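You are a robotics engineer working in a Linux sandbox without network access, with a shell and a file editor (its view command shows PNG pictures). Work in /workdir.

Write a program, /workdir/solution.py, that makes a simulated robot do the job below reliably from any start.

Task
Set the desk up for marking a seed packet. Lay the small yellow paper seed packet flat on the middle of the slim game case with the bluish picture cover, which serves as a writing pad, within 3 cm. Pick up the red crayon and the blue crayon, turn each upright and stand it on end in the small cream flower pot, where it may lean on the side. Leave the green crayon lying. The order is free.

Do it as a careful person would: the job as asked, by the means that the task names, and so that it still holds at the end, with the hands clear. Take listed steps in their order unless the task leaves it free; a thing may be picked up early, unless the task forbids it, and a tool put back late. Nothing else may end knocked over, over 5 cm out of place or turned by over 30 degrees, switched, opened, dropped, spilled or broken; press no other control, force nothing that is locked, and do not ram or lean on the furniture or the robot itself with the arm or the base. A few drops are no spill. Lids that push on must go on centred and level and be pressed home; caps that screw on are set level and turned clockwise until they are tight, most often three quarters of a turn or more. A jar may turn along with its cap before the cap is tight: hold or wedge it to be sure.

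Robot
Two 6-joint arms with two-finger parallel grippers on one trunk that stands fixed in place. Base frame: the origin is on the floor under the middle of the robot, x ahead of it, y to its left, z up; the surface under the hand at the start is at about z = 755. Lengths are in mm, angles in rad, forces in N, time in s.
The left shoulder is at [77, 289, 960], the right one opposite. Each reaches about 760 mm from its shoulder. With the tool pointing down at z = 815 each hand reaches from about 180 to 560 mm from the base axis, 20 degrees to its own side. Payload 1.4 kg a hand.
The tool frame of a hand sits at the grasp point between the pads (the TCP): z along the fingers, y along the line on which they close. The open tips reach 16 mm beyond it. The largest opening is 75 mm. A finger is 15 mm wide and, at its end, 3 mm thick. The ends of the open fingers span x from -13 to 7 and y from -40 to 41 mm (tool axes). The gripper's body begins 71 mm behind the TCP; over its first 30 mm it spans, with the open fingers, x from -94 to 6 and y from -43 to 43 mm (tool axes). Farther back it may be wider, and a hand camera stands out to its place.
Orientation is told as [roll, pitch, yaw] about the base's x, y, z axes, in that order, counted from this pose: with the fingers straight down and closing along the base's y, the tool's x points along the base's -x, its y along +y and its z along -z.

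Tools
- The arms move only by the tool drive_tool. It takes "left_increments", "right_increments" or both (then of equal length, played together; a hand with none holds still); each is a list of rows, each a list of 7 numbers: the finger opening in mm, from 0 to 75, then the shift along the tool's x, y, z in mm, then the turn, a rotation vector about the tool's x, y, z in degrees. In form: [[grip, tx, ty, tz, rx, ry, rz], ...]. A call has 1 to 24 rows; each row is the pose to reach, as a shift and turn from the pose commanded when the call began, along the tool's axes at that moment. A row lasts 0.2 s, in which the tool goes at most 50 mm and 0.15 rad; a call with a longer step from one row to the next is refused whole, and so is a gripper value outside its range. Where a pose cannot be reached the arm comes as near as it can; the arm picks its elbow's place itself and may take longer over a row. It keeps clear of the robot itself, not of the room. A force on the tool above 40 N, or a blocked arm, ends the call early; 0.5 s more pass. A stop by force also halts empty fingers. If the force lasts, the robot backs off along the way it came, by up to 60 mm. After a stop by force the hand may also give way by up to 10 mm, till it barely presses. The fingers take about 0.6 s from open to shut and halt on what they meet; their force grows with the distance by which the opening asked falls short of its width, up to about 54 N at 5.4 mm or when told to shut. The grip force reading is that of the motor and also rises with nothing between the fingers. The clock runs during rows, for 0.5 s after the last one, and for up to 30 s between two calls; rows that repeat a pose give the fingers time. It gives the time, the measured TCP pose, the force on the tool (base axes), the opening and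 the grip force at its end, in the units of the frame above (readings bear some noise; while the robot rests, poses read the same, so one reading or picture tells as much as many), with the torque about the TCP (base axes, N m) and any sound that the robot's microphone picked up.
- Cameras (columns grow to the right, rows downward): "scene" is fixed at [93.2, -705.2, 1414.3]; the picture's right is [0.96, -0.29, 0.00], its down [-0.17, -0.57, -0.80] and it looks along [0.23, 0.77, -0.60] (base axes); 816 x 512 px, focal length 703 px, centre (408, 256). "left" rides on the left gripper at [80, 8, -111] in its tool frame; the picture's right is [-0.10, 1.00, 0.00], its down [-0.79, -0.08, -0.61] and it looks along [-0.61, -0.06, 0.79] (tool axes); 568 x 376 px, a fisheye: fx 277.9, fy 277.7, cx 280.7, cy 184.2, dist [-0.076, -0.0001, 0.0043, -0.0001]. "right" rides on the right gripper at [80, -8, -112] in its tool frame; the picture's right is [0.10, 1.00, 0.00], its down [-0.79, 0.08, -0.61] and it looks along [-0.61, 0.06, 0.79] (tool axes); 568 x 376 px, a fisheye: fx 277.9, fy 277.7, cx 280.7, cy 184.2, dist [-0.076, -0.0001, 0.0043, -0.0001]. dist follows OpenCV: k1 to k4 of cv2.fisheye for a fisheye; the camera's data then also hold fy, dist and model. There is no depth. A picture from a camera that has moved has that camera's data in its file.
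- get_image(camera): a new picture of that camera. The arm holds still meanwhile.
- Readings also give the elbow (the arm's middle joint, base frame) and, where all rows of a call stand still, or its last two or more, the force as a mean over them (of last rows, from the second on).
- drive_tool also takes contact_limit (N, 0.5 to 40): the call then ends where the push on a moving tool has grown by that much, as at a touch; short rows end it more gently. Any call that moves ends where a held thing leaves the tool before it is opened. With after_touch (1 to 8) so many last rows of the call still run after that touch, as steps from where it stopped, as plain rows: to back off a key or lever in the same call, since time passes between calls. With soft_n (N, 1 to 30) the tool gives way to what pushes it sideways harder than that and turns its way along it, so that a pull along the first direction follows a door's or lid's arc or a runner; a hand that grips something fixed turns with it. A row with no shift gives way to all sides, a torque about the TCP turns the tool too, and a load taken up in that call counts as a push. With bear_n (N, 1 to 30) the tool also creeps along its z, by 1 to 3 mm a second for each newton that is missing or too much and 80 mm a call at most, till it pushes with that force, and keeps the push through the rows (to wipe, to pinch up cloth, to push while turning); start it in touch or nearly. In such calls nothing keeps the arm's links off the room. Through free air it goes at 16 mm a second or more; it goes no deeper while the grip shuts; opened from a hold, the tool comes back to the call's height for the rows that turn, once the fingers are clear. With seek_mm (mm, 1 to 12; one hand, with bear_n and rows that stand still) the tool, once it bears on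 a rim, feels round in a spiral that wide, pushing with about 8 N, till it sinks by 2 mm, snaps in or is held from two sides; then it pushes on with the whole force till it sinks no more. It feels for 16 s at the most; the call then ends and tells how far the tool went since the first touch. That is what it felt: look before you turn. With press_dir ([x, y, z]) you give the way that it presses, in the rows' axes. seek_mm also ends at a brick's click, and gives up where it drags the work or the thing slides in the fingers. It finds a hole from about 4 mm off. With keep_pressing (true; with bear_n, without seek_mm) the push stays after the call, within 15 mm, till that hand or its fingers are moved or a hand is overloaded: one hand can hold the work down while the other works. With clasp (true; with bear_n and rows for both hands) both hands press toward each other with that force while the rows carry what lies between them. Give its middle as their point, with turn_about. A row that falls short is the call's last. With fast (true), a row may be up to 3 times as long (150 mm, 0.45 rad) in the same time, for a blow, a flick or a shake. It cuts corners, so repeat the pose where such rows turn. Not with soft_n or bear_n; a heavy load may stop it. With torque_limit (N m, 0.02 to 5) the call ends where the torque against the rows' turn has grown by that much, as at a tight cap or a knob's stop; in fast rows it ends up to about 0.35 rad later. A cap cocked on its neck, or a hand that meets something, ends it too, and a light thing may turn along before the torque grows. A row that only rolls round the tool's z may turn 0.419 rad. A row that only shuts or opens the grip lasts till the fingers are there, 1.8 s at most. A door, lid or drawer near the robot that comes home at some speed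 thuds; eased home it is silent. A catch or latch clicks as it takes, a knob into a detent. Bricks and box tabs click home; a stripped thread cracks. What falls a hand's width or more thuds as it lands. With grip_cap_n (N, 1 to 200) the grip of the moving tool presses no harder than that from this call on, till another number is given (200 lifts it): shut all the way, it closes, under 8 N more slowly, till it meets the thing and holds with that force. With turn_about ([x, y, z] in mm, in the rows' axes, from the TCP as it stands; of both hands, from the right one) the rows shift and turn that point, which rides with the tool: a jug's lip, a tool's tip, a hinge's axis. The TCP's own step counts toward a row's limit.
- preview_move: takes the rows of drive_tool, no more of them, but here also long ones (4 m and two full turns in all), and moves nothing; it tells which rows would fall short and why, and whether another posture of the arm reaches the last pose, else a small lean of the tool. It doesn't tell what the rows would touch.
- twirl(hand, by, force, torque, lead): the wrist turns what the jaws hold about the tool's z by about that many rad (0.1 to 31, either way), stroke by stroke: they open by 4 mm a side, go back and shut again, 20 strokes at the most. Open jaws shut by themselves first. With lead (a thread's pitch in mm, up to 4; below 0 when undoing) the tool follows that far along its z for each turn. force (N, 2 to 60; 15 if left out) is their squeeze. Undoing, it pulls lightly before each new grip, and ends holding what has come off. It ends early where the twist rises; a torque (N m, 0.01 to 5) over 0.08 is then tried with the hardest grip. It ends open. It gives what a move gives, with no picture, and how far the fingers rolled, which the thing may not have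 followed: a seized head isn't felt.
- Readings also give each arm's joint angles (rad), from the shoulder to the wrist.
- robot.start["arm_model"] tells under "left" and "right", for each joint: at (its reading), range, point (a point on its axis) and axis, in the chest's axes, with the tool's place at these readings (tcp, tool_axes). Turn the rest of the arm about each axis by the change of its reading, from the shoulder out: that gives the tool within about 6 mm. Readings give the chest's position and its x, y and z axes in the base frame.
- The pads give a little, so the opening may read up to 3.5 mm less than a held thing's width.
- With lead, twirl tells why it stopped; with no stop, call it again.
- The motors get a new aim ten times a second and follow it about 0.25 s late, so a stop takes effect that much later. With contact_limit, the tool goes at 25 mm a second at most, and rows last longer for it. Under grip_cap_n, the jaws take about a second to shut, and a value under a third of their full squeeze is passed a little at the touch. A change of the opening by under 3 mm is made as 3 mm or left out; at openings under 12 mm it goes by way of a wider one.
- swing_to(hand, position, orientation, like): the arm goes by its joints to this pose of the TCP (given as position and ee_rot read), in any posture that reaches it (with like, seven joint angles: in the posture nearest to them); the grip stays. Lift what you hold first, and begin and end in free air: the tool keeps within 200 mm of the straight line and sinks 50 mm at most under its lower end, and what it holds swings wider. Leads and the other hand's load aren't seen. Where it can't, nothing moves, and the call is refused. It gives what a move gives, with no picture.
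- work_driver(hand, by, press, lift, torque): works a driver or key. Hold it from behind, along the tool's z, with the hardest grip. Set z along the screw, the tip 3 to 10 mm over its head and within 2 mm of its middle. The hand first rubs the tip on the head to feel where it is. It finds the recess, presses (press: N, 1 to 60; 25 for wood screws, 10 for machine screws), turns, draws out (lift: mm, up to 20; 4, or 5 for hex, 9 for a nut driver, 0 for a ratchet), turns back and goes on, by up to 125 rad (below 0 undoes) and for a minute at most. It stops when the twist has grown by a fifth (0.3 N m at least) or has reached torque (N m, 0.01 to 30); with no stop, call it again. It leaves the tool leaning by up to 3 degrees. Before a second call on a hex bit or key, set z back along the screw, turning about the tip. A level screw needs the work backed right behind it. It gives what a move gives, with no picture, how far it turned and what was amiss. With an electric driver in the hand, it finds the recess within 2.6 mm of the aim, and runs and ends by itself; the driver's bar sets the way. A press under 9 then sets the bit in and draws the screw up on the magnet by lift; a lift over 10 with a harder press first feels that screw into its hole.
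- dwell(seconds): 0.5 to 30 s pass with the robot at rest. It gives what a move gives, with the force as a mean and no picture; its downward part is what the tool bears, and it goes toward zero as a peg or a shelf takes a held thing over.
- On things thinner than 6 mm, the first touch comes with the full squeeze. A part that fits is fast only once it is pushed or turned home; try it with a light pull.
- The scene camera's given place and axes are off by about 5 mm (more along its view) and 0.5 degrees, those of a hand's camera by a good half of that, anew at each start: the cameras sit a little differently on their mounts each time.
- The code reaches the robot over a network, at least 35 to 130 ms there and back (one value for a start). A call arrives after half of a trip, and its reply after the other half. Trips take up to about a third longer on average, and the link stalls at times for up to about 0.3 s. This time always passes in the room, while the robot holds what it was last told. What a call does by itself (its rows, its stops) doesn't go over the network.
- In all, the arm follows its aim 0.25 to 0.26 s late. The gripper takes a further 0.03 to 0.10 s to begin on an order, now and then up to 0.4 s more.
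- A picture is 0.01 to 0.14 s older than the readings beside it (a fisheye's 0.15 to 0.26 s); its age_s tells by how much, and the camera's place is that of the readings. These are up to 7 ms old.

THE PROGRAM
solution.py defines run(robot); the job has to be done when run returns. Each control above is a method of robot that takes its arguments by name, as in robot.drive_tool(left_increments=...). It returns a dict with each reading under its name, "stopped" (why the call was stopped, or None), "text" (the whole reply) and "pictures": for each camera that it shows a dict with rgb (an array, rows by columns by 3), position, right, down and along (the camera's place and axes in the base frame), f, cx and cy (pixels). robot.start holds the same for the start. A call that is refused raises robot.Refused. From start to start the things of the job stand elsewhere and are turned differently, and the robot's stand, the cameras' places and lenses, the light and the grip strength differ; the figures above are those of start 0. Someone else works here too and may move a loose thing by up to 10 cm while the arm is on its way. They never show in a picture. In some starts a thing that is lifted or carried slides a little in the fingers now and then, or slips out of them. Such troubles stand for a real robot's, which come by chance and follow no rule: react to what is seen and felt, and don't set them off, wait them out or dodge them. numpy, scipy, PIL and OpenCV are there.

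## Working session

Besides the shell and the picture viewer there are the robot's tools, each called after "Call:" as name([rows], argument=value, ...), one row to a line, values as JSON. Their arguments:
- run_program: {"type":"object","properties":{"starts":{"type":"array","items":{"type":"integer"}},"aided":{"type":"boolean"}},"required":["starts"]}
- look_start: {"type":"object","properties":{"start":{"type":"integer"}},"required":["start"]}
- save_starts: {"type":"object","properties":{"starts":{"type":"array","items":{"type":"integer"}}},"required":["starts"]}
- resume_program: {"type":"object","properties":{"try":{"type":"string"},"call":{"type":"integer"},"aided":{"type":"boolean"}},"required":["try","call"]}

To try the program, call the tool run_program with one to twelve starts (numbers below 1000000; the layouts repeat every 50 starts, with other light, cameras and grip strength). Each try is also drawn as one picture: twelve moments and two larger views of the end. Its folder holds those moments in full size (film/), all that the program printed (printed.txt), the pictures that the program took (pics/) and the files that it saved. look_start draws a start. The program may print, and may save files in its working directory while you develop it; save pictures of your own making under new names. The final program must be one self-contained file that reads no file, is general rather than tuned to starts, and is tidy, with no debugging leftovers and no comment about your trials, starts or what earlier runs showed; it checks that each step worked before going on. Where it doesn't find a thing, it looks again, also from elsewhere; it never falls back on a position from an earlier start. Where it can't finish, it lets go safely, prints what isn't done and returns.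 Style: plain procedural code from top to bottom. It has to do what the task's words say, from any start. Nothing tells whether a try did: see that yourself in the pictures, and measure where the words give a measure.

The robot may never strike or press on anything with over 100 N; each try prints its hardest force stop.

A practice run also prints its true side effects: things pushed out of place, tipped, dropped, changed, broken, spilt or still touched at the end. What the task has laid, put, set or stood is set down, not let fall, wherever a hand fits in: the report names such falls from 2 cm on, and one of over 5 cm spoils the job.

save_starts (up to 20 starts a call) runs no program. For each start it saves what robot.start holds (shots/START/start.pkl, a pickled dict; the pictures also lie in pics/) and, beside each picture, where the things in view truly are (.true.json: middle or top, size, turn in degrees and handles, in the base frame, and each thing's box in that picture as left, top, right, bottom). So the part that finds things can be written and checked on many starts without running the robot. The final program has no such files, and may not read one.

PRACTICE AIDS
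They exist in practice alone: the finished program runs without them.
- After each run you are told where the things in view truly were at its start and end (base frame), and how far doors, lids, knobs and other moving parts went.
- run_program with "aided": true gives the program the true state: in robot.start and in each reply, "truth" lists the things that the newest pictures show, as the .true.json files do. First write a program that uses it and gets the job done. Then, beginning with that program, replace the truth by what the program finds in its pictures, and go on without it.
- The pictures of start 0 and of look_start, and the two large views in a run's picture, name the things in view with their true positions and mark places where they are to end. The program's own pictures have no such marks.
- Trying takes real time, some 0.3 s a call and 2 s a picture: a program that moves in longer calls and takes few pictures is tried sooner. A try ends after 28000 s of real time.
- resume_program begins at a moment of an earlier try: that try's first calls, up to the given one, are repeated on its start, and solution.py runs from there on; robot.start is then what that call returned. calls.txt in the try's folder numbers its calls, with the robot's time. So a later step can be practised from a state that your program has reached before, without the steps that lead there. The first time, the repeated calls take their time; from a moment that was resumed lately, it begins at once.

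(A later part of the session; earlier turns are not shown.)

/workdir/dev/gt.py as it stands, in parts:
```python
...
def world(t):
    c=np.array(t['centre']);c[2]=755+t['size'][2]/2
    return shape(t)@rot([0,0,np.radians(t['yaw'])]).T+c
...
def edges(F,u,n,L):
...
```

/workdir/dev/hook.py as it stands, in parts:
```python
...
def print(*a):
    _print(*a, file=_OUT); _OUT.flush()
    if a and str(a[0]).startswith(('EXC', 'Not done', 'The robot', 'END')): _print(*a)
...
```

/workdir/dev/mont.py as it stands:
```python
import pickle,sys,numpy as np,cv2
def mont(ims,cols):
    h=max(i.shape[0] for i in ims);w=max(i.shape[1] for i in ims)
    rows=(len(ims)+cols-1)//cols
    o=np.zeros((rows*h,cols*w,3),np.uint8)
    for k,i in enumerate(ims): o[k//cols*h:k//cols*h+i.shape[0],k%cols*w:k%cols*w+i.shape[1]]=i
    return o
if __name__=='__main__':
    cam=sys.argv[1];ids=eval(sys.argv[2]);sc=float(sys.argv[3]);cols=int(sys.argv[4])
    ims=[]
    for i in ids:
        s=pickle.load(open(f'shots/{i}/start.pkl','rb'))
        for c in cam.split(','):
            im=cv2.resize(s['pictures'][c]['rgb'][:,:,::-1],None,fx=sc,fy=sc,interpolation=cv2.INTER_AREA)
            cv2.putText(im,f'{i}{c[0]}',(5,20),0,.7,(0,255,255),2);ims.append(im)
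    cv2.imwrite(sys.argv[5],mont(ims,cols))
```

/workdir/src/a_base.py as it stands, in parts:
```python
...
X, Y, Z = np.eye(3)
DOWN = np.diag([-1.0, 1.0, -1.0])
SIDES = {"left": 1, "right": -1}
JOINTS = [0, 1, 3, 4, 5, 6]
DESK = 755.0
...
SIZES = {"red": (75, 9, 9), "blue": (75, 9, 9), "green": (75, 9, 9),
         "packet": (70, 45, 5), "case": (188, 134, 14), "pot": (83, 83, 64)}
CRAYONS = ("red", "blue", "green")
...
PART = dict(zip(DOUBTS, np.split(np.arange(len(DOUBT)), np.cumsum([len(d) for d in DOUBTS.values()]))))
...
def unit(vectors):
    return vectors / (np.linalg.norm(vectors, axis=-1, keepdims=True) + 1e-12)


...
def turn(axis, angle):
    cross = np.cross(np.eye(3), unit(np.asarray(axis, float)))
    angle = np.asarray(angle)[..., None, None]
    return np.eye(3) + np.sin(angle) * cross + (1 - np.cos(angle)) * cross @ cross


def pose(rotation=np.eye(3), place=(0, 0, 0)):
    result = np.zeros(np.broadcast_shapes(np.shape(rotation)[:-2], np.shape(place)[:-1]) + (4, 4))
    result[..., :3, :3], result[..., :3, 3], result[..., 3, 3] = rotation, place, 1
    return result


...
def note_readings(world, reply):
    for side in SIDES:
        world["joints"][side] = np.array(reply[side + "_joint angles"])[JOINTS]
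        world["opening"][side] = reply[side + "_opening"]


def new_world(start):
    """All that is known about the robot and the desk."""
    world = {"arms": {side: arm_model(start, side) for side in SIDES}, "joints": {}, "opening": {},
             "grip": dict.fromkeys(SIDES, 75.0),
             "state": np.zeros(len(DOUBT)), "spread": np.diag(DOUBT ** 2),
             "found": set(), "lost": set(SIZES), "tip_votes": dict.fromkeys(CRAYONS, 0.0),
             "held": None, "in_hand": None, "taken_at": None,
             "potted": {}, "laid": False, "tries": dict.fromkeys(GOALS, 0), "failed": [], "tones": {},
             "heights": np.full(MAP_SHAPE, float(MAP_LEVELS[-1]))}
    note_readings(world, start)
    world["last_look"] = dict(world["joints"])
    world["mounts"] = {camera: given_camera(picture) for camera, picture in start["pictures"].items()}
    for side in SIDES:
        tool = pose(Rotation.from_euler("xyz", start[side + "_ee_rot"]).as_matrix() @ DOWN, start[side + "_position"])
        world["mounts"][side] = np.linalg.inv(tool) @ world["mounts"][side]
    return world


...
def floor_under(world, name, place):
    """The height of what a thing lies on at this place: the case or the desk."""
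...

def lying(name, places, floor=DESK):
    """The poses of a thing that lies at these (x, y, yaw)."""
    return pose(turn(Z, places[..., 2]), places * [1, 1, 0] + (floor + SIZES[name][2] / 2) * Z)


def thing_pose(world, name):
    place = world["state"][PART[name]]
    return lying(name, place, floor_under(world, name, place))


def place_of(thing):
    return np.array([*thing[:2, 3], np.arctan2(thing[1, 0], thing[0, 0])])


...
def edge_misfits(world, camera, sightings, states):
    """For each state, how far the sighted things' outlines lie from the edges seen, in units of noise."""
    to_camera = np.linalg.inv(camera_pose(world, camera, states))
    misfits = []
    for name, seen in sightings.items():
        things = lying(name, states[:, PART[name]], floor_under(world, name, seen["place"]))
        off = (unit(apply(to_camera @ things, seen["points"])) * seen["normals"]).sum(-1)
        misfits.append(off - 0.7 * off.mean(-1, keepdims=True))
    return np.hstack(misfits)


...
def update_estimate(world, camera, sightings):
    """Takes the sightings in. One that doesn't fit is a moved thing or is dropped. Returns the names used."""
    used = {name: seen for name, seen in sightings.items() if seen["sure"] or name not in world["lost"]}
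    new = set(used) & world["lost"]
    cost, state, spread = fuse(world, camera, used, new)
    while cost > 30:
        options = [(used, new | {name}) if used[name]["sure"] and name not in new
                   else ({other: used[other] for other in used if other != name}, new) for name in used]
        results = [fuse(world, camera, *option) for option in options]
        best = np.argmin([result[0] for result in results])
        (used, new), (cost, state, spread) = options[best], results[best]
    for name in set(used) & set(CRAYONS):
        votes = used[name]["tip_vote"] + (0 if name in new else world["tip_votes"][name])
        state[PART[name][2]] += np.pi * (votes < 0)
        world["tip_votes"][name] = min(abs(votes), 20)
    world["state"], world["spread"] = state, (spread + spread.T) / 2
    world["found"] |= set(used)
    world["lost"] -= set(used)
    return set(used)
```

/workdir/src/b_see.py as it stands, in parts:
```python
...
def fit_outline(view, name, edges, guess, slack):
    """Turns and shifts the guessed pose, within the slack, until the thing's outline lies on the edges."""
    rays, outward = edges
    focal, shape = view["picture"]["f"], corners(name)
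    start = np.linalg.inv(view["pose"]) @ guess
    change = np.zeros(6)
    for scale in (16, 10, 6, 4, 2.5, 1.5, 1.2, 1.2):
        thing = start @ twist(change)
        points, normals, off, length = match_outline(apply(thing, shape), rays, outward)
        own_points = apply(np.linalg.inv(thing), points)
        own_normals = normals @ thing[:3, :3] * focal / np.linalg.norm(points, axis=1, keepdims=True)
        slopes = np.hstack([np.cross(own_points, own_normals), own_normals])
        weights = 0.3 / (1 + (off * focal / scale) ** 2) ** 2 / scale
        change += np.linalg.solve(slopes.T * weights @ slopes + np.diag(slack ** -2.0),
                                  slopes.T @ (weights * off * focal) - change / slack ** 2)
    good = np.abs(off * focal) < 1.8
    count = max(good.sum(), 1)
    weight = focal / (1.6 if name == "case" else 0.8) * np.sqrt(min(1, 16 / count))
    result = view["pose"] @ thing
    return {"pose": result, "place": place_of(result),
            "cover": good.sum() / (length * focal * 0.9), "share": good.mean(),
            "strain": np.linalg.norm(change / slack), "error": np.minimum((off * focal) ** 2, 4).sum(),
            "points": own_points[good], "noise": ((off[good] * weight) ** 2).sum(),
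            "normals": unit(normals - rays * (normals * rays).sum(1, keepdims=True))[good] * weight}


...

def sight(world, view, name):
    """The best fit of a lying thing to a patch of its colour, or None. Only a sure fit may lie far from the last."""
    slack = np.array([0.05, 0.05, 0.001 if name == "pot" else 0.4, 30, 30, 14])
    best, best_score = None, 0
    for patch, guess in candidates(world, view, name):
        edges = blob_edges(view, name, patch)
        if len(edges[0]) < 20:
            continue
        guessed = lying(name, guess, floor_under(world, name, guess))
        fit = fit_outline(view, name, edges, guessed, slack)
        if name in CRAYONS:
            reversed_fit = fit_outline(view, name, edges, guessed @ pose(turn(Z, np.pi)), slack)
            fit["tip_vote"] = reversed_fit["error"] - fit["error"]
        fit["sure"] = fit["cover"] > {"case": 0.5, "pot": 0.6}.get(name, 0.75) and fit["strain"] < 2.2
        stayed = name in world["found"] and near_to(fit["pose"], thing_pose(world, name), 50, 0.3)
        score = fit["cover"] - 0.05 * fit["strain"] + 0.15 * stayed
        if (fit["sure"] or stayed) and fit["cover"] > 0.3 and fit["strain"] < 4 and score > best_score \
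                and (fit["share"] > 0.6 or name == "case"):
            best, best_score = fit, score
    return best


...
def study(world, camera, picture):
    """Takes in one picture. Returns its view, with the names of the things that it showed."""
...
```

```bash
cd /workdir && cat src/c_plan.py src/d_move.py; cat dev/build.sh; ls dev
```

```text
# ---------------------------------------------------------------- planning

def distance_field(world, without=()):
    """The distance to the nearest thing on the desk, by height over the desk and map cell."""
    heights = world["heights"].copy()
    for name in world["found"] - {world["held"], *without, *world["potted"]}:
        top = floor_under(world, name, world["state"][PART[name]]) - DESK + SIZES[name][2]
        heights[footprint(world, name, 1.5)] = top + 22 * bool(name == "pot" and world["potted"])
    levels = np.arange(0, 140, MAP_CELL)[:, None, None]
    field = np.full((len(levels), *MAP_SHAPE), 100, np.float32)
    for top in np.unique(heights[heights > 0]):
        beside = MAP_CELL * cv2.distanceTransform((heights < top).astype(np.uint8), cv2.DIST_L2, 5)
        field = np.minimum(field, np.hypot(beside, np.maximum(levels - top, 0).astype(np.float32)))
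    return field


def field_around(world, name):
    """The distance field without a thing and without the case if the thing lies on it."""
    on_case = floor_under(world, name, world["state"][PART[name]]) > DESK
    return distance_field(world, (name, "case") if on_case else (name,))


def gap_to_things(field, points):
    cells = np.round((points - [*MAP_CORNER, DESK]) / MAP_CELL).astype(int)
    cells = cells.clip(0, np.subtract([*MAP_SHAPE, len(field)], 1))
    return field[cells[..., 2], cells[..., 0], cells[..., 1]]


def gap_to_robot(points):
    """The distance to the plate that the arms stand on and to the arms' own columns."""
    front, above = points[..., 0] - PLATE_FRONT, points[..., 2] - PLATE_TOP
    plate = np.where((front > 0) & (above > 0), np.hypot(front, above), np.maximum(front, above))
    return np.minimum(plate, np.hypot(points[..., 0] - 70, np.abs(points[..., 1]) - 300) - 70)


def shortfall(value, ample):
    return np.maximum(1 - value / ample, 0) ** 2


def pose_costs(world, side, tools, opening, field, height):
    """How awkward each tool pose is, with the way up from it by this height; infinite where it can't be taken."""
    flat = tools.reshape(-1, 4, 4)
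    joints, room = reach(world, side, flat)
    able = room > 0.05
    room[able] = np.minimum(room[able], reach(world, side, shifted(flat[able], height * Z))[1] + 0.03)
    able = (room > 0.05) & (flat[:, 1, 3] * SIDES[side] > -280)
    hand = hand_points(opening)
    points = apply(flat[able], hand)
    as_read = apply(forward(world["arms"][side], joints[able]), hand)
    gap = np.minimum(np.minimum(gap_to_robot(points) + 8, gap_to_robot(as_read) - 4).min(1),
                     points[:, hand[:, 2] < -50, 2].min(1) - DESK)
    costs = np.full(len(flat), np.inf)
    costs[able] = np.where(gap > 0, 2 * shortfall(room[able], 0.3) + 3 * shortfall(gap, 22)
                           + 6 * shortfall(gap_to_things(field, points).min(1), 14), np.inf)
    for failed_side, failed in world["failed"]:
        alike = (np.abs(flat - failed)[:, :3] < [0.1, 0.1, 0.1, 25]).all((1, 2))
        costs += 1.5 * alike * (failed_side == side)
    return costs.reshape(tools.shape[:-2])


def grasp_options(name):
    """Tool poses in a lying thing's frame, fingertips down on what it lies on, and their drawbacks.

    A crayon is best taken near its tip with the fingers tilted toward its foot, so that the wrist
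    can stand it up. The packet is best taken across its middle.
    """
    if name == "packet":
        options = grid([0, 180], np.arange(-25, 46, 5), [0], [0, -14, 14])
        costs = (options[:, 1] / 45) ** 2 + np.abs(options[:, 3]) / 14
    else:
        options = grid([0, 180], [-28, -24, -20, -15, -10, 0, 15, 30], [0, -5, 5, -10, 10, -15, 15, -20, 20],
                       [22, 0, -22])
        costs = (options[:, 2] / 11) ** 2
    heading, tilt, lean = np.radians(options[:, :3].T)
    axes = tool_axes(heading, tilt, lean)
    pad = np.outer(1 + 6 * (tilt / 0.4).clip(-1, 1), X) + 16 * Z
    tools = pose(axes, np.outer(options[:, 3], X) - (axes @ pad[..., None])[..., 0])
    lowest = apply(tools, hand_points(OPENING[name]))[..., 2].min(1)
    return shifted(tools, np.outer(-SIZES[name][2] / 2 - lowest, Z)), costs


def goal_options(world, name):
    """The poses in which a thing may be let go at its goal, and their drawbacks."""
    if name == "packet":
        yaw, pitch = np.radians(grid(np.arange(0, 360, 15), [0, -8, 8, -16, 16]).T)
        height = (SIZES["case"][2] + SIZES[name][2]) / 2 + SIZES[name][0] / 2 * np.abs(np.sin(pitch))
        middle = thing_pose(world, "case")[:3, 3] + np.outer(height, Z)
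        return pose(turn(Z, yaw) @ turn(Y, pitch), middle), 7 * np.abs(pitch)
    toward, lean, roll = np.radians(grid(np.arange(0, 360, 15), [18, 24, 30], [0, -18, 18]).T)
    axes = turn(Z, toward) @ turn(Y, lean - np.pi / 2) @ turn(X, roll)
    foot = thing_pose(world, "pot")[:3, 3] + (POT_FLOOR - SIZES["pot"][2] / 2) * Z \
        + (turn(Z, toward) @ X) * (24.5 - 59.5 * np.sin(lean))[:, None] + np.outer(4.5 * np.sin(lean), Z)
    costs = 3 * (lean - lean.min()) + np.abs(roll)
    for taken in world["potted"].values():
        costs += 4 * shortfall(np.arccos(np.cos(toward - taken)), 1.3)
    return pose(axes, foot + axes[..., 0] * SIZES[name][0] / 2), costs


def goal_costs(world, side, name, grasps):
    """For each grasp and goal pose, the cost of putting the thing there, and the tool's pose."""
    goals, drawbacks = goal_options(world, name)
    tools, field = goals @ grasps[:, None], distance_field(world, (GOALS[name], name))
    if name == "packet":
        return pose_costs(world, side, tools, OPENING[name], field, HOVER) + drawbacks, tools
    costs = np.full(tools.shape[:2], np.inf)
    by_the_tip = (grasps[:, 0, 0] < 0) & (grasps[:, 0, 2] < -0.05) & (apply(grasps, 16 * Z[None])[:, 0, 0] > 8)
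    costs[by_the_tip] = pose_costs(world, side, tools[by_the_tip], OPENING[name], field, POT_HOVER)
    return costs + drawbacks + 3 * shortfall(-tools[..., 2, 2] - 0.35, 0.35), tools


def onward_costs(world, name, things, field):
    """For each arm, lying pose and grasp, the cost of taking the thing from there straight to its goal."""
    grasps, drawbacks = grasp_options(name)
    costs = np.full((len(SIDES), len(things), len(grasps)), np.inf)
    for index, side in enumerate(SIDES):
        ending = drawbacks + goal_costs(world, side, name, grasps)[0].min(1)
        useful = np.flatnonzero(np.isfinite(ending) & ((len(things) == 1) | (drawbacks < 1)))
        tools = things[:, None] @ grasps[useful]
        costs[index][:, useful] = ending[useful] + pose_costs(world, side, tools, OPENING[name], field, HOVER)
    return costs


def handy_spots(world, name):
    """Free places among the things from which this one could be taken to its goal, and at what cost."""
    places = grid(np.arange(280, 500, 35), np.arange(-210, 250, 35))
    desk = np.vstack([apply(thing_pose(world, other), corners(other)) for other in world["found"]])[:, :2]
    hull = cv2.convexHull(desk.astype(np.float32))
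    inside = np.array([cv2.pointPolygonTest(hull, tuple(place), True) > -15 for place in places])
    field = distance_field(world, (name,))
    free = gap_to_things(field, np.c_[places, np.full(len(places), DESK)]) > 58
    choice = grid(np.flatnonzero(inside & free), np.radians(np.arange(0, 360, 30)))
    spots = lying(name, np.c_[places[choice[:, 0].astype(int)], choice[:, 1]])
    costs = onward_costs(world, name, spots, field).min((0, 2))
    costs = np.minimum(costs, 12) + np.linalg.norm(spots[:, :2, 3] - world["state"][PART[name]][:2], axis=1) / 400
    return spots, costs


def spot_costs(world, side, name, grasps, spots):
    """For each grasp and spot, the cost of laying the thing down there, and the tool's pose."""
    tools = spots[0] @ grasps[:, None]
    return pose_costs(world, side, tools, OPENING[name], distance_field(world, (name,)), HOVER) + spots[1], tools


def plan_pick(world, name):
    """The cost, the arm, the grasp and whether it leads straight to the goal rather than to a handier spot."""
    thing, field = thing_pose(world, name), field_around(world, name)
    grasps, drawbacks = grasp_options(name)
    direct = onward_costs(world, name, thing[None], field)[:, 0]
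    detour = np.full(direct.shape, np.inf)
    if direct.min() > 2:
        spots = handy_spots(world, name)
        for index, side in enumerate(SIDES):
            picks = drawbacks + pose_costs(world, side, thing @ grasps, OPENING[name], field, HOVER)
            best = np.argsort(picks)[:24]
            layings = spot_costs(world, side, name, grasps[best], spots)[0]
            detour[index, best] = 2 + picks[best] + layings.min(1, initial=np.inf)
    costs = np.minimum(direct, detour)
    side, grasp = np.unravel_index(costs.argmin(), costs.shape)
    return costs[side, grasp], list(SIDES)[side], grasps[grasp], direct[side, grasp] <= detour[side, grasp]


def plan_slide(world):
    """How to slide the packet away from the robot: the cost, the arm, the tool in the packet's frame and the shift."""
    packet, field = thing_pose(world, "packet"), field_around(world, "packet")
    heading, tilt = np.radians(grid(np.arange(0, 360, 15), [0, -15, 15, -30, 30]).T)
    axes = tool_axes(heading, tilt)
    presses = pose(axes, SIZES["packet"][2] / 2 * Z - 16 * axes[..., 2])
    options = []
    for bearing, length in grid([0, -0.4, 0.4, -0.8, 0.8], [45, 70]):
        shift = turn(Z, bearing) @ X * length
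        swept = apply(shifted(packet, np.outer([0.3, 0.6, 1], shift)), grid([-35, -12, 12, 35], [-22, 0, 22], [0]))
        crowding = 6 * shortfall(gap_to_things(field, swept).min(), 25) + 4 * shortfall(shift[0], 70)
        ends = np.stack([packet @ presses, shifted(packet @ presses, shift)])
        for side in SIDES:
            costs = crowding + np.abs(tilt) + pose_costs(world, side, ends, 0, field, HOVER).sum(0)
            options.append((costs.min(), side, presses[costs.argmin()], shift))
    return min(options, key=lambda option: option[0])


def plan_view(world, side, point, near, tilts):
    """The joints, close to the given ones, at which the hand's camera has the point in clear view; or None."""
    heading, tilt, distance = grid(np.radians(np.arange(-160, 161, 20)), np.radians(tilts), [270, 330]).T
    axes = tool_axes(heading, tilt)
    in_view = world["mounts"][side][:3, 3] + np.outer(distance, turn(Y, -0.3) @ Z)
    tools = pose(axes, point - (axes @ in_view[..., None])[..., 0])
    joints = reach(world, side, tools)[0]
    costs = pose_costs(world, side, tools, world["grip"][side], distance_field(world), 10) \
        + np.linalg.norm(joints - near, axis=1) + distance / 300 + 8 * shortfall(tools[:, 2, 3] - DESK, 140)
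    return joints[costs.argmin()] if np.isfinite(costs.min()) else None


def plan_way(world, side, end, wide):
    """Joint angles to pass on the way to these: as small an arch as keeps the hand and its load clear.

    The arch goes up and away from the arm's column. The packet is carried just high enough to pass
    over the case, and rather around taller things than over them.
    """
    start, low = world["joints"][side], world["held"] == "packet"
    ends = true_tool(world, side, np.array([start, end]))
    points = hand_points(world["opening"][side] if world["held"] else max(world["grip"][side], world["opening"][side]))
    if world["held"]:
        points = np.vstack([points, apply(world["in_hand"], corners(world["held"]))])
    outward = (ends[:, :3, 3] - world["arms"][side]["points"][0]) * [1, 1, 0]
    across = unit(np.cross(Z, ends[1, :3, 3] - ends[0, :3, 3]))
    heights = [780, 802, 815, 830, 850, 875, 900, 930, 975, 1020][7 if wide else 1 if low else 0:]
    bows = [0, -50, 50, -100, 100, -150, 150] if low else [0]
    field, ways = distance_field(world, ("case",) if low else ()), []
    for height, radius, bow in grid(heights, [300] if wide else [0, 300], bows):
        shifts = np.outer(np.maximum(height - ends[:, 2, 3], 0), Z) \
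            + unit(outward) * np.maximum(radius - np.linalg.norm(outward, axis=1, keepdims=True), 0)
        first, last = np.where(shifts.any(1)[:, None], reach(world, side, shifted(ends, shifts))[0], [start, end])
        middle = (first + last) / 2
        if low:
            middle = true_tool(world, side, middle)
            middle[2, 3] = np.maximum(height, ends[:, 2, 3]).mean()
            middle = reach(world, side, shifted(middle, bow * across))[0]
        way = np.vstack([start, first, middle, last, end])
        swept = apply(true_tool(world, side, np.concatenate(np.linspace(way[:-1], way[1:], 16, axis=1))), points)
        lowest = swept[..., 2].min(1) - DESK
        gaps = np.minimum(np.minimum(gap_to_robot(swept), gap_to_things(field, swept)).min(1), lowest)
        falls = np.maximum(lowest - max(lowest[0], lowest[-1], 40), 0) * bool(world["held"])
        steps = np.linalg.norm(np.diff(swept, axis=0), axis=2).max(1)
        ways.append((steps @ (1 + 60 * shortfall(gaps, 32) + falls / 6)[1:], way[1:]))
    return min(ways, key=lambda way: way[0])[1]

# ---------------------------------------------------------------- moving and looking

def send_rows(robot, world, side, steps, **limits):
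    """Sends an arm its shifts and turns. Returns why it stopped or was refused, or None."""
    rows = np.c_[np.full(len(steps), world["grip"][side]), steps].tolist()
    try:
        reply = robot.drive_tool(**{side + "_increments": rows}, **limits)
    except robot.Refused as refusal:
        return str(refusal)
    note_readings(world, reply)
    return reply["stopped"]


def drive(robot, world, side, way, pace=36.0, rest=0, **limits):
    """Moves an arm through these joint angles, by at most pace mm a row. Returns why it stopped, or None.

    The rows count from where the arm is read to be, so a further call takes up what this one leaves.
    """
    arm = world["arms"][side]
    way = np.vstack([world["joints"][side], way])
    tools = forward(arm, np.concatenate(np.linspace(way[:-1], way[1:], 80, axis=1)))
    shifts, turns = step_between(tools[:-1], tools[1:])
    durations = np.maximum(np.linalg.norm(shifts, axis=1) / pace, np.linalg.norm(turns, axis=1) / 0.11)
    progress = np.r_[0, np.cumsum(durations)]
    marks = np.linspace(0, progress[-1], int(progress[-1]) + 2)[1:]
    here, tools = tools[0], tools[np.r_[np.searchsorted(progress, marks), [-1] * rest].astype(int)]
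    for first in range(0, len(tools), 24):
        shifts, turns = step_between(here, tools[first:first + 24])
        stopped = send_rows(robot, world, side, np.c_[shifts, np.degrees(turns)], **limits)
        if stopped:
            return stopped
        here = tools[first + len(shifts) - 1]
    return None


def move(robot, world, side, tool, pace=12.0, rest=0, **limits):
    """A short, straight move to a true pose of the tool."""
    return drive(robot, world, side, reach(world, side, tool)[0], pace, rest, **limits)


def travel(robot, world, side, joints):
    """A long move over the things on the desk. Tells whether the arm got there."""
    for wide in (False, False, True):
        stopped = drive(robot, world, side, plan_way(world, side, joints, wide), rest=1)
        if not stopped and near_to(true_tool(world, side), true_tool(world, side, joints), 22, 0.12):
            return True
        if stopped and world["held"] and not holding(world, side):
            break
    return False


def set_grip(robot, world, side, opening, squeeze=200):
    world["grip"][side] = opening
    send_rows(robot, world, side, np.zeros((2, 6)), grip_cap_n=squeeze)


def holding(world, side):
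    width = SIZES[world["held"]][1]
    return width - 5.5 < world["opening"][side] < width + 4


def park(robot, world, side):
    """Puts an arm out of the other's way, high over its own side of the desk."""
    sign = SIDES[side]
    joints = reach(world, side, pose(tool_axes(-0.7 * sign, 0.1), [235, 440 * sign, 1000]))[0]
    if np.abs(joints - world["joints"][side]).max() > 0.15:
        travel(robot, world, side, joints)


def make_room(robot, world, side):
    park(robot, world, "left" if side == "right" else "right")


def nearer_arm(point):
    return "left" if point[1] > 0 else "right"


def look(robot, world, camera):
    return study(world, camera, robot.get_image(camera=camera)["pictures"][camera])


def look_at(robot, world, side, point, near=None, tilts=STEEP + SLANTED):
    """Takes a picture of a point from a clear view, or from where the arm is if it has none."""
    joints = plan_view(world, side, point, world["joints"][side] if near is None else near, tilts)
    if joints is not None:
        make_room(robot, world, side)
        travel(robot, world, side, joints)
    return look(robot, world, side)


def missing(world, name):
    return name in world["lost"] and name not in world["potted"]


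def find(robot, world, name, arm=None):
    """Looks for a thing, first where it was and then all over the desk. Tells whether it was seen lying."""
    world["lost"].add(name)
    points = [[x, y, DESK] for y in (0, -220, 200) for x in (420, 260, 600)]
    if name in world["found"]:
        points = [thing_pose(world, name)[:3, 3]] * 2 + points
    look(robot, world, "scene")
    for count, point in enumerate(points):
        if missing(world, name):
            side = arm or (nearer_arm(point) if abs(point[1]) > 150 else list(SIDES)[count % 2])
            look_at(robot, world, side, point, tilts=SLANTED if count % 2 else STEEP)
    if missing(world, name):
        for side in SIDES:
            park(robot, world, side)
        look(robot, world, "scene")
    return name not in world["lost"]


def approach(robot, world, side, tool, heights, name=None):
    """Comes down over a pose in steps, each of which takes up the error that the last one left.

    After the first step it looks whether the named thing is still under the hand. Returns the pose
    as corrected by that look, or None if the thing is gone or the arm was stopped.
    """
    for count, height in enumerate(heights):
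        if move(robot, world, side, shifted(tool, height * Z)):
            return None
        if name and count == 0:
            before, view = thing_pose(world, name), look(robot, world, side)
            if is_gone(world, view, name):
                world["lost"].add(name)
            if name in world["lost"] or not near_to(before, thing_pose(world, name), 14, 0.15):
                return None
            tool = shifted(tool, (thing_pose(world, name) - before)[:3, 3])
    return tool


def bearing_down(world, side, force):
    """The arguments for a call in which the tool bears straight down with this force."""
    return {"bear_n": force, "press_dir": (forward(world["arms"][side], world["joints"][side])[:3, :3].T @ -Z).tolist()}


def touch_down(robot, world, side, tool, rows):
    """Lets the tool sink until it bears lightly on something. Returns how far above the pose that is."""
    send_rows(robot, world, side, np.zeros((rows, 6)), **bearing_down(world, side, 1.5))
    return true_tool(world, side)[2, 3] - tool[2, 3]


def rise(robot, world, side, height):
    """Goes straight up to this height. The joints' friction may swallow much of a first, short lift."""
    goal = true_tool(world, side)
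    goal[2, 3] = height
    for _ in range(2):
        if true_tool(world, side)[2, 3] < height - 12:
            move(robot, world, side, goal, pace=14.0, rest=1)
cd /workdir; cat src/*.py dev/hook.py > solution.py; python3 -m py_compile solution.py && wc -l solution.py
brief.sh
build.sh
col.py
collect.py
collect2.py
collect3.py
colplot.py
colstat.py
dbg.py
err0.py
err1.py
feas.py
geo.py
gt.py
hand.py
hook.py
kin.py
load.py
model.py
mont.py
part.sh
plate.py
plate2.py
prof.py
show.py
snap.py
summ.py
t1.py
t_hand.py
t_lens.py
t_log.py
t_pics.py
t_plan.py
t_reg.py
t_shape.py
t_shape2.py
t_shots.py
trouble.py
```

```bash
cd /workdir && sed -n 1,50p src/b_see.py; cat dev/hook.py; cat dev/trouble.py; cat dev/show.py dev/brief.sh dev/part.sh
```

```text
# ---------------------------------------------------------------- seeing

def bent(picture, angle):
    """The distance from the picture's centre, in focal lengths, of a ray at this angle to the axis."""
    if "dist" not in picture:
        return np.tan(np.minimum(angle, 1.5))
    return angle * np.polyval([*picture["dist"][::-1], 1], angle ** 2)


def to_pixels(picture, points):
    """Projects points given in the camera's axes."""
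    angle = np.arctan2(np.hypot(points[..., 0], points[..., 1]), points[..., 2]).clip(0, 1.5)
    flat = unit(points[..., :2]) * bent(picture, angle)[..., None]
    return flat * [picture["f"], picture.get("fy", picture["f"])] + [picture["cx"], picture["cy"]]


def to_rays(picture, pixels):
    flat = (pixels - [picture["cx"], picture["cy"]]) / [picture["f"], picture.get("fy", picture["f"])]
    angles = np.linspace(0, 1.5, 600)
    angle = np.interp(np.linalg.norm(flat, axis=-1), bent(picture, angles), angles)[..., None]
    return np.concatenate([unit(flat) * np.sin(angle), np.cos(angle)], -1)


def on_plane(view, pixels, height):
    """Where the pixels' rays meet the level plane at this height."""
    rays, eye = to_rays(view["picture"], pixels) @ view["pose"][:3, :3].T, view["pose"][:3, 3]
    return eye + rays * ((height - eye[2]) / np.minimum(rays[:, 2:], -1e-3))


def sample(image, pixels, order=0):
    return ndimage.map_coordinates(image, [pixels[..., 1], pixels[..., 0]], order=order)


def grown(mask, pixels):
    disc = cv2.getStructuringElement(cv2.MORPH_ELLIPSE, (2 * pixels + 1, 2 * pixels + 1))
    return cv2.dilate(mask.astype(np.uint8), disc) > 0


def opened(mask, pixels):
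    return grown(~grown(~mask, pixels), pixels)


def closed(mask, pixels):
    return ~grown(~grown(mask, pixels), pixels)


def silhouette(view, name, thing):
    pixels = to_pixels(view["picture"], apply(np.linalg.inv(view["pose"]) @ thing, corners(name)))
    mask = np.zeros(view["hidden"].shape, np.uint8)


# ======== dev hook
import pickle as _pk, traceback as _tb, time as _tm
_run, _study, _meas = run, study, measure_in_hand
_upd, _fuse, _fit, _plan, _touch, _slide = update_estimate, fuse, fit_outline, plan_pick, touch_down, plan_slide
_LOG, _IMS, _NOW = [], [], {'t': 0, 'n': 0}
_OUT = open('log.txt', 'w'); _print = print
def print(*a):
    _print(*a, file=_OUT); _OUT.flush()
    if a and str(a[0]).startswith(('EXC', 'Not done', 'The robot', 'END')): _print(*a)
np.set_printoptions(precision=1, suppress=True, linewidth=220)
_TN = {'packet': 'seed packet', 'case': 'game case', 'pot': 'flower pot', 'red': 'crayon', 'blue': 'crayon', 'green': 'crayon'}
def _desc(T):
    h, l, t = Rotation.from_matrix(T[:3, :3] @ DOWN).as_euler('ZXY', degrees=True); return f"{T[:3,3]} h{h:.0f} t{-t:.0f} l{l:.1f}"
def fuse(world, camera, sightings, moved):
    r = _fuse(world, camera, sightings, moved); _NOW['fused'].append((r[1], r[0], moved)); return r
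def update_estimate(world, camera, sightings):
    _NOW['fused'] = []; _NOW['sightings'] = sightings; r = _upd(world, camera, sightings)
    _NOW['dev'] = [f[1:] for f in _NOW['fused'] if f[0] is world['state']][0]; return r
def fit_outline(*a):
    f = _fit(*a); _NOW.setdefault('fits', []).append(f); return f
def plan_pick(world, name):
    r = _plan(world, name); print('DEV plan', name, r[1], bool(r[3]), round(float(r[0]), 1)); return r
def plan_slide(world):
    r = _slide(world); print('DEV slide', round(float(r[0]), 1)); return r
def touch_down(robot, world, side, tool, rows):
    import sys
    r = _touch(robot, world, side, tool, rows); who = sys._getframe(1).f_code.co_name
    print('DEV', {'close_on': 'touch', 'stand_in_pot': 'pot', 'slide_out': 'slide'}.get(who, 'lay'), f"above {r:.1f}", f"aside {step_between(tool, true_tool(world, side))[0][1]:.1f}" if who == 'close_on' else ''); return r
def study(world, camera, picture):
    _NOW['w'] = world
    pre = None if camera == 'scene' else true_tool(world, camera)
    v = _study(world, camera, picture)
    ch = '' if pre is None else np.r_[(true_tool(world, camera) - pre)[:3, 3], np.degrees(step_between(pre, true_tool(world, camera))[1])]
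    lab = ' '.join(f"{n[:3]}{x['cover']:.2f}{'' if n in v['seen'] else 'X'}" for n, x in _NOW['sightings'].items() if x)
    print(f"  [pic {len(_IMS)}] {camera[0]} {lab} cost {_NOW['dev'][0]:.0f}", _NOW['dev'][1] or '', ch)
    o = picture['rgb'][:, :, ::-1].copy()
    for n, s in _NOW['sightings'].items():
        if s:
            for u in to_pixels(picture, apply(np.linalg.inv(v['pose']) @ thing_pose(world, n), s['points'])): cv2.circle(o, tuple(int(a) for a in u.round()), 0, (0, 255, 0) if n in v['seen'] else (0, 0, 255))
    cv2.putText(o, f"{len(_IMS)} t{_NOW['t']:.0f} {lab}", (3, o.shape[0] - 8), 0, .5, (0, 255, 255), 1); _IMS.append(o)
    for t in _NOW.pop('truth', []):
        if t['name'] in _TN.values():
            k = (t['name'], tuple(t['centre']), t.get('yaw'), t.get('tilt'))
            if k not in _NOW.setdefault('seen', set()): _NOW['seen'].add(k); print('      TRUTH', *k)
    return v
def measure_in_hand(world, view):
    pre = world['in_hand']; _NOW['fits'] = []; _meas(world, view); f = _NOW['fits'] and min(_NOW['fits'], key=lambda f: np.abs(f['pose'] - true_tool(world, view['camera']) @ world['in_hand']).sum()); d = step_between(pre, world['in_hand'])
    print('      in hand', f and f"cover {f['cover']:.2f} share {f['share']:.2f} strain {f['strain']:.1f}", d[0], np.degrees(d[1]))
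    if f:
        for u in to_pixels(view['picture'], apply(np.linalg.inv(view['pose']) @ f['pose'], f['points'])): cv2.circle(_IMS[-1], tuple(int(a) for a in u.round()), 0, (255, 255, 0))
class _Spy:
    def __init__(s, r): s.r = r; s.start = r.start; s.Refused = r.Refused; _LOG.append(('start', {}, r.start)); _NOW['truth'] = r.start.get('truth', [])
    def __getattr__(s, name):
        def call(**k):
            import sys
            try: r = getattr(s.r, name)(**k)
            except s.Refused as e: print('The robot refused', e); raise
            _LOG.append((name, k, r)); _NOW['n'] += 1
            if name == 'get_image': _NOW['truth'] = r.get('truth', [])
            elif 'time' in r:
                _NOW['t'] = r['time']; f = sys._getframe(1); st = []
                while f and len(st) < 5 and f.f_code.co_name not in ('run', 'do_job'): st.append(f.f_code.co_name); f = f.f_back
                for h in SIDES:
                    if h + '_increments' in k:
                        w = _NOW['w']; T = true_tool(w, h, np.array(r[h + '_joint angles'])[JOINTS])
                        print(f"#{_NOW['n']} t{r['time']:.0f} {h[0]} {'<'.join(x for x in st if x not in ('drive', 'move', 'put_away', 'send_rows'))} n{len(k[h + '_increments'])} {_desc(T)} o{r[h + '_opening']} g{r[h + '_gripper_force']} F{r[h + '_contact_force']}", ('STOP ' + r['stopped'][:70]) if r['stopped'] else '', 'SOUND ' + r['text'][r['text'].find('sound'):][:80] if 'sound' in r['text'] else '', 'SHORT ' + r['text'][r['text'].find('(row'):][:70] if 'short' in r['text'] else '')
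            return r
        return call
def run(robot):
    try: _run(_Spy(robot))
    except Exception: print('EXCEPTION', _tb.format_exc())
    w = _NOW['w']; print('END', w['tries'], 'failed', len(w['failed']), 'cpu', round(_tm.process_time()))
    _pk.dump(_LOG, open('log.pkl', 'wb')); _pk.dump([cv2.imencode('.jpg', o, [1, 92])[1] for o in _IMS], open('ims.pkl', 'wb'))

# ======== injected troubles (practice only)
_best, _travel, _DONE = best_goal, travel, set()
def best_goal(world, side):
    g = GOALS[world['held']]
    if g not in _DONE:
        _DONE.add(g); a = world['state'][0] * 1e4
        world['state'][PART[g][:2]] += 85 * np.array([np.cos(a), np.sin(a)]); print('DEV inject shift', g, round(a % 6.28, 1))
    return _best(world, side)
def travel(robot, world, side, joints):
    import sys
    if world['held'] in ('red', 'blue') and world['potted'] and 'drop' not in _DONE and sys._getframe(1).f_code.co_name == 'carry_to_goal':
        _DONE.add('drop'); way = plan_way(world, side, joints, False)
        drive(robot, world, side, way[:2]); print('DEV inject drop')
        world['grip'][side] = 20; send_rows(robot, world, side, np.zeros((1, 6)))
        world['grip'][side] = 0; send_rows(robot, world, side, np.zeros((1, 6)))
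        return False
    return _travel(robot, world, side, joints)
import sys,pickle,cv2,glob;sys.path.insert(0,'/workdir/dev')
from mont import mont
d=glob.glob('/workdir/runs/'+sys.argv[1])[0];I=pickle.load(open(d+'/ims.pkl','rb'));ids=eval(sys.argv[2]) if len(sys.argv)>2 else range(len(I))
cols=int(sys.argv[3]) if len(sys.argv)>3 else 3;w=min(568,1800//cols) if cols>2 else 852
cv2.imwrite('/tmp/a.png',mont([cv2.resize(cv2.imdecode(I[i],1),(w,w*376//568),interpolation=cv2.INTER_AREA) for i in ids if i<len(I)],cols))
for d in runs/$1*; do echo "== $d"; grep -E "DEV|SHORT|STOP|SOUND|<find|EXC|refused|Not done|cost -?[0-9]+ \{" $d/log.txt | grep -v "pic [012]\]" | sed 's/np.float64//g; s/np\.//g; s/  */ /g' | cut -c1-${2:-150} | awk '/^DEV (touch|lay|pot|slide)/{sub(/^DEV /,"");sub(/above /,"");sub(/aside /,"/");printf " | %s",$0;next}{sub(/^DEV plan /,"");printf "\n%s",$0}END{print ""}' | grep -v '^$'; done
# usage: part.sh run name  -> log lines of the goes at one thing
awk -v n="$2" '/^DEV plan/{on=($3==n)} on' runs/$1/log.txt | sed 's/np\.float64//g; s/np\.//g; s/  */ /g; s/<carry_to_goal//; s/<pick_up//' | cut -c1-${3:-150}
```

```bash
cd /workdir && python3 -c "
from PIL import Image
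ims=[Image.open(f'runs/020_start48/pics/{n}.png').convert('RGB') for n in ['077_right','087_right','090_right','093_right']]
W,H=ims[0].size
o=Image.new('RGB',(2*W,2*H+330))
for i,im in enumerate(ims): o.paste(im,((i%2)*W,(i//2)*H))
for i,n in enumerate(['083_scene','088_scene']):
    im=Image.open(f'runs/020_start48/pics/{n}.png').convert('RGB').crop((400,260,684,425)).resize((568,330),Image.LANCZOS)
    o.paste(im,(i*W,2*H))
o.save('/tmp/a.png')
"
```

```text
(no output)
```

View /tmp/a.png

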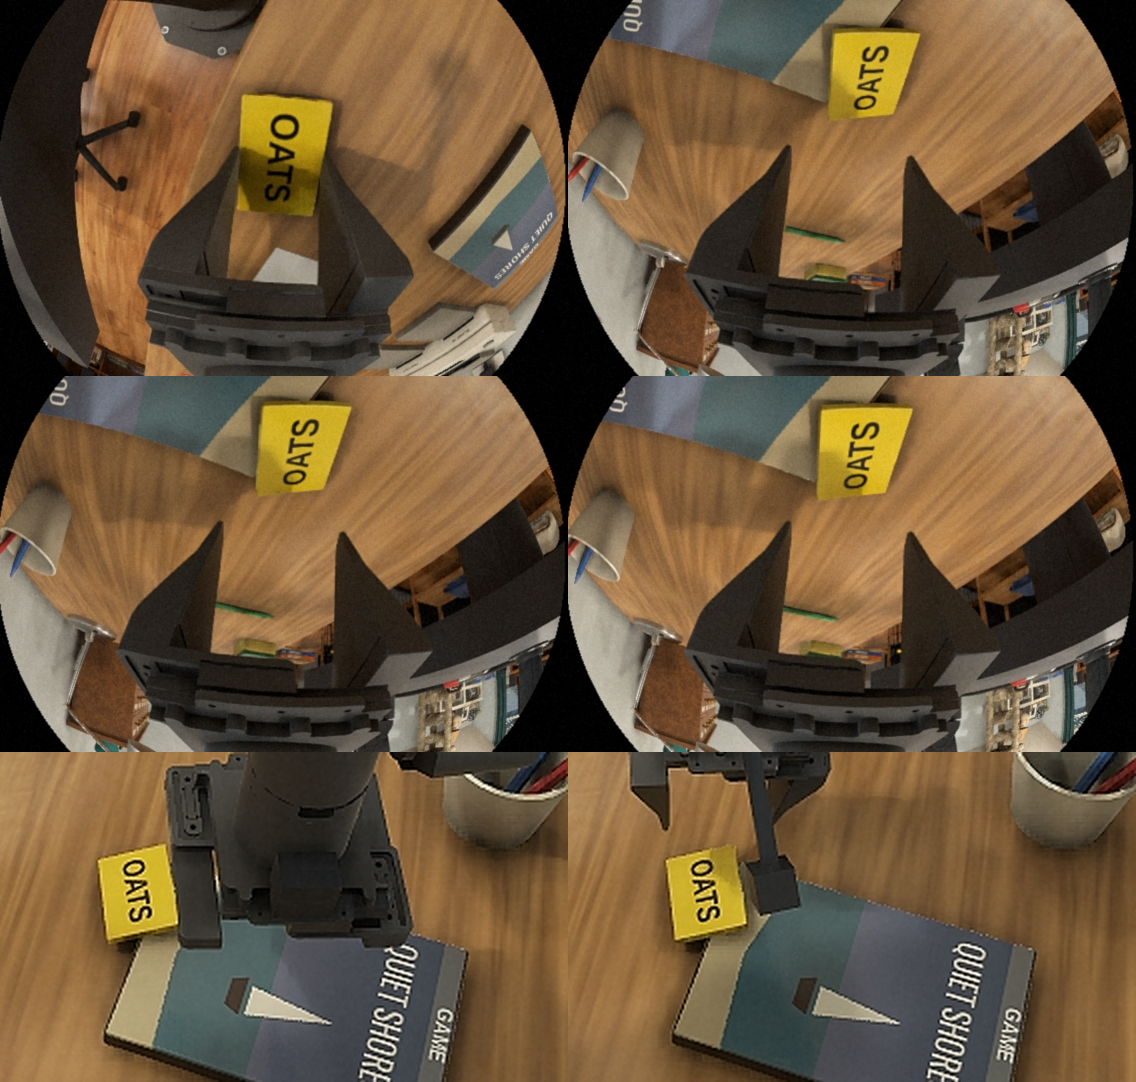

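```bash
cd /workdir && cat dev/t_log.py | head -40; ls runs | awk -F_ '{print $1}' | uniq -c; ls runs/018_start74; cat runs/020_start48/pics/090_right.json | head -c 1500; nproc
```

```text
from load import *
from mont import mont
from gt import all_truth
import time
d=sys.argv[1];L=pickle.load(open(d+'/log.pkl','rb'));T=all_truth(L);w=S.new_world(L[0][2]);D=[];V=[]
def one(c,p):
    if c!='scene': pre=S.true_tool(w,c)
    v=S.study(w,c,p);D.append(cv2.resize(draw(w,v,p,str(len(D))),(568,376),interpolation=cv2.INTER_AREA))
    if not v: print('none');return
    V.append((v,{n:S.thing_pose(w,n) for n in w['found']}))
    ch='' if c=='scene' else np.r_[S.step_between(pre,S.true_tool(w,c))[0],np.degrees(S.step_between(pre,S.true_tool(w,c))[1])]
    print(len(D)-1,c[0],' '.join(f"{n[:3]}{x['cover']:.2f}{'' if n in v['seen'] else 'X'}" for n,x in v['sightings'].items() if x),f"cost {w['dev'][0]:.0f}",w['dev'][1] or '',ch,[round(x['tip_vote']) for n,x in v['sightings'].items() if x and 'tip_vote' in x])
for c in('scene','left','right'): one(c,L[0][2]['pictures'][c])
for n,k,r in L[1:]:
    if 'right_position' in r: S.note_readings(w,r)
    if n=='get_image': one(k['camera'],r['pictures'][k['camera']])
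print(*[f"{n[:3]}{err(w,n,T)}" if n in w['found'] else f'NO-{n}' for n in S.SIZES])
for h in S.SIDES: x=w['state'][S.PART[h]];print(h,np.degrees(x[:6]),x[12:15],np.degrees(x[15:18]),x[18:])
ids=eval(sys.argv[2]) if len(sys.argv)>2 else range(12)
cv2.imwrite('/tmp/a.png',mont([D[i] for i in ids],3));pickle.dump(V,open('/tmp/views.pkl','wb'))
cv2.imwrite('/tmp/b.png',cv2.resize(cv2.applyColorMap((w['heights'][::-1,::-1]*2.8).astype(np.uint8),cv2.COLORMAP_JET),None,fx=3,fy=3,interpolation=0))
      1 003
      3 004
      1 005
      1 006
      3 007
      1 008
      4 009
      6 010
      1 011
      1 012
      6 013
      8 014
      7 015
      8 016
      6 017
      4 018
      6 019
      9 020
calls.txt
film
film.png
ims.pkl
log.pkl
log.txt
pics
printed.txt
solution.py
{"position": [449.4, -109.9, 902.6], "right": [-0.9189, -0.3842, -0.0894], "down": [-0.2749, 0.4613, 0.8436], "along": [-0.2829, 0.7998, -0.5295], "f": 277.9, "cx": 280.7, "cy": 184.2, "fy": 277.7, "dist": [-0.076, -0.0001, 0.0043, -0.0001], "model": "fisheye", "age_s": 0.228}2
```

```bash
cd /workdir && cp -r src src_a && python3 - <<'EOF'
import re
def sub(path, old, new, count=1):
    s = open(path).read()
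    assert s.count(old) >= 1, (path, old)
    assert count != 1 or s.count(old) == 1, (path, old, s.count(old))
    open(path, 'w').write(s.replace(old, new))
A, B, C, E = 'src/a_base.py', 'src/b_see.py', 'src/c_plan.py', 'src/e_task.py'
sub(A, 'DOWN = np.diag([-1.0, 1.0, -1.0])\n', 'DOWN = np.diag([-1.0, 1.0, -1.0])\nFLAT = np.zeros(3)\n')
sub(A, '''             "found": set(), "lost": set(SIZES), "tip_votes": dict.fromkeys(CRAYONS, 0.0),
''', '''             "found": set(), "lost": set(SIZES),
             "tip_votes": dict.fromkeys(CRAYONS, 0.0), "slopes": dict.fromkeys(SIZES, FLAT),
''')
sub(A, '''def lying(name, places, floor=DESK):
    """The poses of a thing that lies at these (x, y, yaw)."""
    return pose(turn(Z, places[..., 2]), places * [1, 1, 0] + (floor + SIZES[name][2] / 2) * Z)
''', '''def lying(name, places, floor=DESK, slope=FLAT):
    """The poses of a thing at these (x, y, yaw): flat on a floor, or propped up from the desk by a rotation vector."""
    axes = Rotation.from_rotvec(slope).as_matrix() @ turn(Z, places[..., 2])
    height = (DESK if slope.any() else floor) + np.abs(axes[..., 2:, :]) @ SIZES[name] / 2
    return pose(axes, places * [1, 1, 0] + height * Z)
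''')
sub(A, 'return lying(name, place, floor_under(world, name, place))', 'return lying(name, place, floor_under(world, name, place), world["slopes"][name])')
sub(A, 'things = lying(name, states[:, PART[name]], floor_under(world, name, seen["place"]))', 'things = lying(name, states[:, PART[name]], floor_under(world, name, seen["place"]), seen["slope"])')
sub(A, '''    world["found"] |= set(used)
''', '''    world["slopes"].update({name: seen["slope"] for name, seen in used.items()})
    world["found"] |= set(used)
''')
sub(B, '''    return {"pose": result, "place": place_of(result),
''', '''    return {"pose": result, "place": place_of(result), "slope": FLAT,
''')
sub(B, '''def sight(world, view, name):''', '''def fit_propped(view, name, edges, flat, slack):
    """The fit of a thing that leans on another, if that explains the edges much better than the flat fit."""
    fit = fit_outline(view, name, edges, flat["pose"], slack * [8, 8, 1, 1, 1, 1])
    normal = fit["pose"][:3, 2]
    fit["slope"] = unit(np.cross(Z, normal)) * np.arccos(min(normal[2], 1))
    better = fit["cover"] > 0.7 and fit["error"] < 0.6 * flat["error"]
    return fit if better and np.linalg.norm(fit["slope"]) > 0.14 else flat


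def sight(world, view, name):''')
sub(B, '''            fit["tip_vote"] = reversed_fit["error"] - fit["error"]
''', '''            fit["tip_vote"] = reversed_fit["error"] - fit["error"]
        if name == "packet":
            fit = fit_propped(view, name, edges, fit, slack)
''')
EOF
cat > dev/t_tilt.py <<'EOF'
import sys, pickle, glob, types, numpy as np
S = types.ModuleType('S'); exec(''.join(open(f).read() for f in sorted(glob.glob('/workdir/src/*.py'))), S.__dict__)
rows = []
_fp = S.fit_propped
def fp(view, name, edges, flat, slack):
    fit = S.fit_outline(view, name, edges, flat["pose"], slack * [8, 8, 1, 1, 1, 1]); r = _fp(view, name, edges, flat, slack)
    if fit['cover'] > 0.3: rows.append((CUR[0], CUR[1], CUR[2], np.degrees(np.arccos(min(1, fit['pose'][2, 2]))), fit['cover'], flat['cover'], fit['error'], flat['error'], flat['strain'], fit['strain'], len(edges[0]), r is not flat, np.linalg.norm(view['pose'][:3, 3] - fit['pose'][:3, 3]), fit['pose'][2, 3]))
    return r
S.fit_propped = fp
for d in sys.argv[1:]:
    L = pickle.load(open(d + '/log.pkl', 'rb')); w = S.new_world(L[0][2]); i = 0
    def one(c, p):
        global CUR, i
        CUR = (d[-11:], i, c); i += 1; S.study(w, c, p)
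    for c in ('scene', 'left', 'right'): one(c, L[0][2]['pictures'][c])
    for n, k, r in L[1:]:
        if 'right_position' in r: S.note_readings(w, r)
        if n == 'get_image':
            o = [w['opening'][h] for h in S.SIDES]
            if any(39.5 < x < 49 for x in o): i += 1; continue
            one(k['camera'], r['pictures'][k['camera']])
pickle.dump(rows, open('/tmp/tilt_%s.pkl' % sys.argv[1][-11:], 'wb'))
print(len(rows), 'fits; tilt pct', np.percentile([r[3] for r in rows if r[4] > .7], [50, 90, 99, 100]).round(1))
for r in rows:
    if r[3] > 6.5 and r[4] > .6: print(*[f'{x:.2f}' if isinstance(x, float) else x for x in r])
EOF
(OMP_NUM_THREADS=1 python3 dev/t_tilt.py runs/016_* > /tmp/o1.txt 2>&1 & OMP_NUM_THREADS=1 python3 dev/t_tilt.py runs/017_* runs/018_* > /tmp/o2.txt 2>&1; wait); head -40 /tmp/o1.txt /tmp/o2.txt
```

```text
==> /tmp/o1.txt <==
270 fits; tilt pct [1.7 4.6 8.8 9.2]
016_start31 0 scene 8.76 0.64 0.63 33.77 51.37 1.17 0.38 67 False 1091.40 754.71
016_start32 27 left 18.96 0.70 0.49 72.06 101.33 1.26 1.02 55 False 536.11 751.48
016_start32 32 scene 7.83 0.77 0.70 62.47 89.16 1.17 0.31 91 False 1128.17 763.14
016_start32 32 scene 7.62 0.77 0.70 60.15 91.72 1.77 0.32 91 False 1139.88 756.94
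016_start33 29 left 8.70 0.61 0.66 77.62 47.28 0.21 1.21 86 False 408.04 767.61
016_start33 29 left 9.19 0.99 0.95 10.26 70.92 2.65 1.08 86 True 377.91 778.96
016_start33 30 left 19.69 0.69 0.37 157.04 250.97 0.45 0.96 105 False 413.30 764.09
/016_start5 2 right 8.87 0.80 0.78 20.38 43.17 1.89 0.30 82 True 512.01 736.72
/016_start5 2 right 9.13 0.79 0.75 26.27 54.25 1.57 0.36 83 True 508.78 739.21

==> /tmp/o2.txt <==
442 fits; tilt pct [ 1.6  4.1  8.7 19.6]
017_start51 2 right 8.74 0.92 0.90 15.23 31.79 1.37 0.33 127 True 406.68 748.82
017_start51 2 right 8.76 0.92 0.90 15.08 31.91 1.20 0.32 127 True 406.60 748.89
017_start51 27 right 14.21 0.71 0.60 209.68 202.97 0.48 0.67 158 False 279.59 766.21
017_start51 27 right 19.61 0.73 0.58 206.51 247.86 0.68 0.88 146 False 285.77 763.80
017_start59 2 right 13.28 0.62 0.60 8.60 28.64 0.91 0.56 113 False 310.35 757.15
017_start59 2 right 7.84 0.90 0.89 6.14 13.14 0.41 0.33 164 False 309.95 757.42
017_start59 28 left 7.31 0.67 0.64 68.18 64.15 0.60 0.81 87 False 422.43 763.01
017_start59 28 left 7.41 0.70 0.59 59.65 94.73 0.77 0.91 87 False 439.59 755.88
017_start84 2 right 6.61 1.07 1.08 6.92 10.09 0.50 0.25 175 False 350.85 760.91
018_start64 2 right 7.11 0.99 0.99 26.80 34.15 0.64 0.28 161 False 361.13 754.16
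018_start64 2 right 7.11 0.99 0.99 26.80 34.15 0.62 0.28 161 False 361.13 754.16
018_start64 34 scene 26.63 0.65 0.62 190.43 160.57 1.02 1.69 120 False 995.31 759.87
018_start70 1 left 8.40 1.07 1.07 5.45 15.06 1.56 0.28 147 True 405.93 770.35
018_start80 2 right 7.32 0.98 0.98 14.85 21.50 0.90 0.25 177 False 318.60 757.09
```

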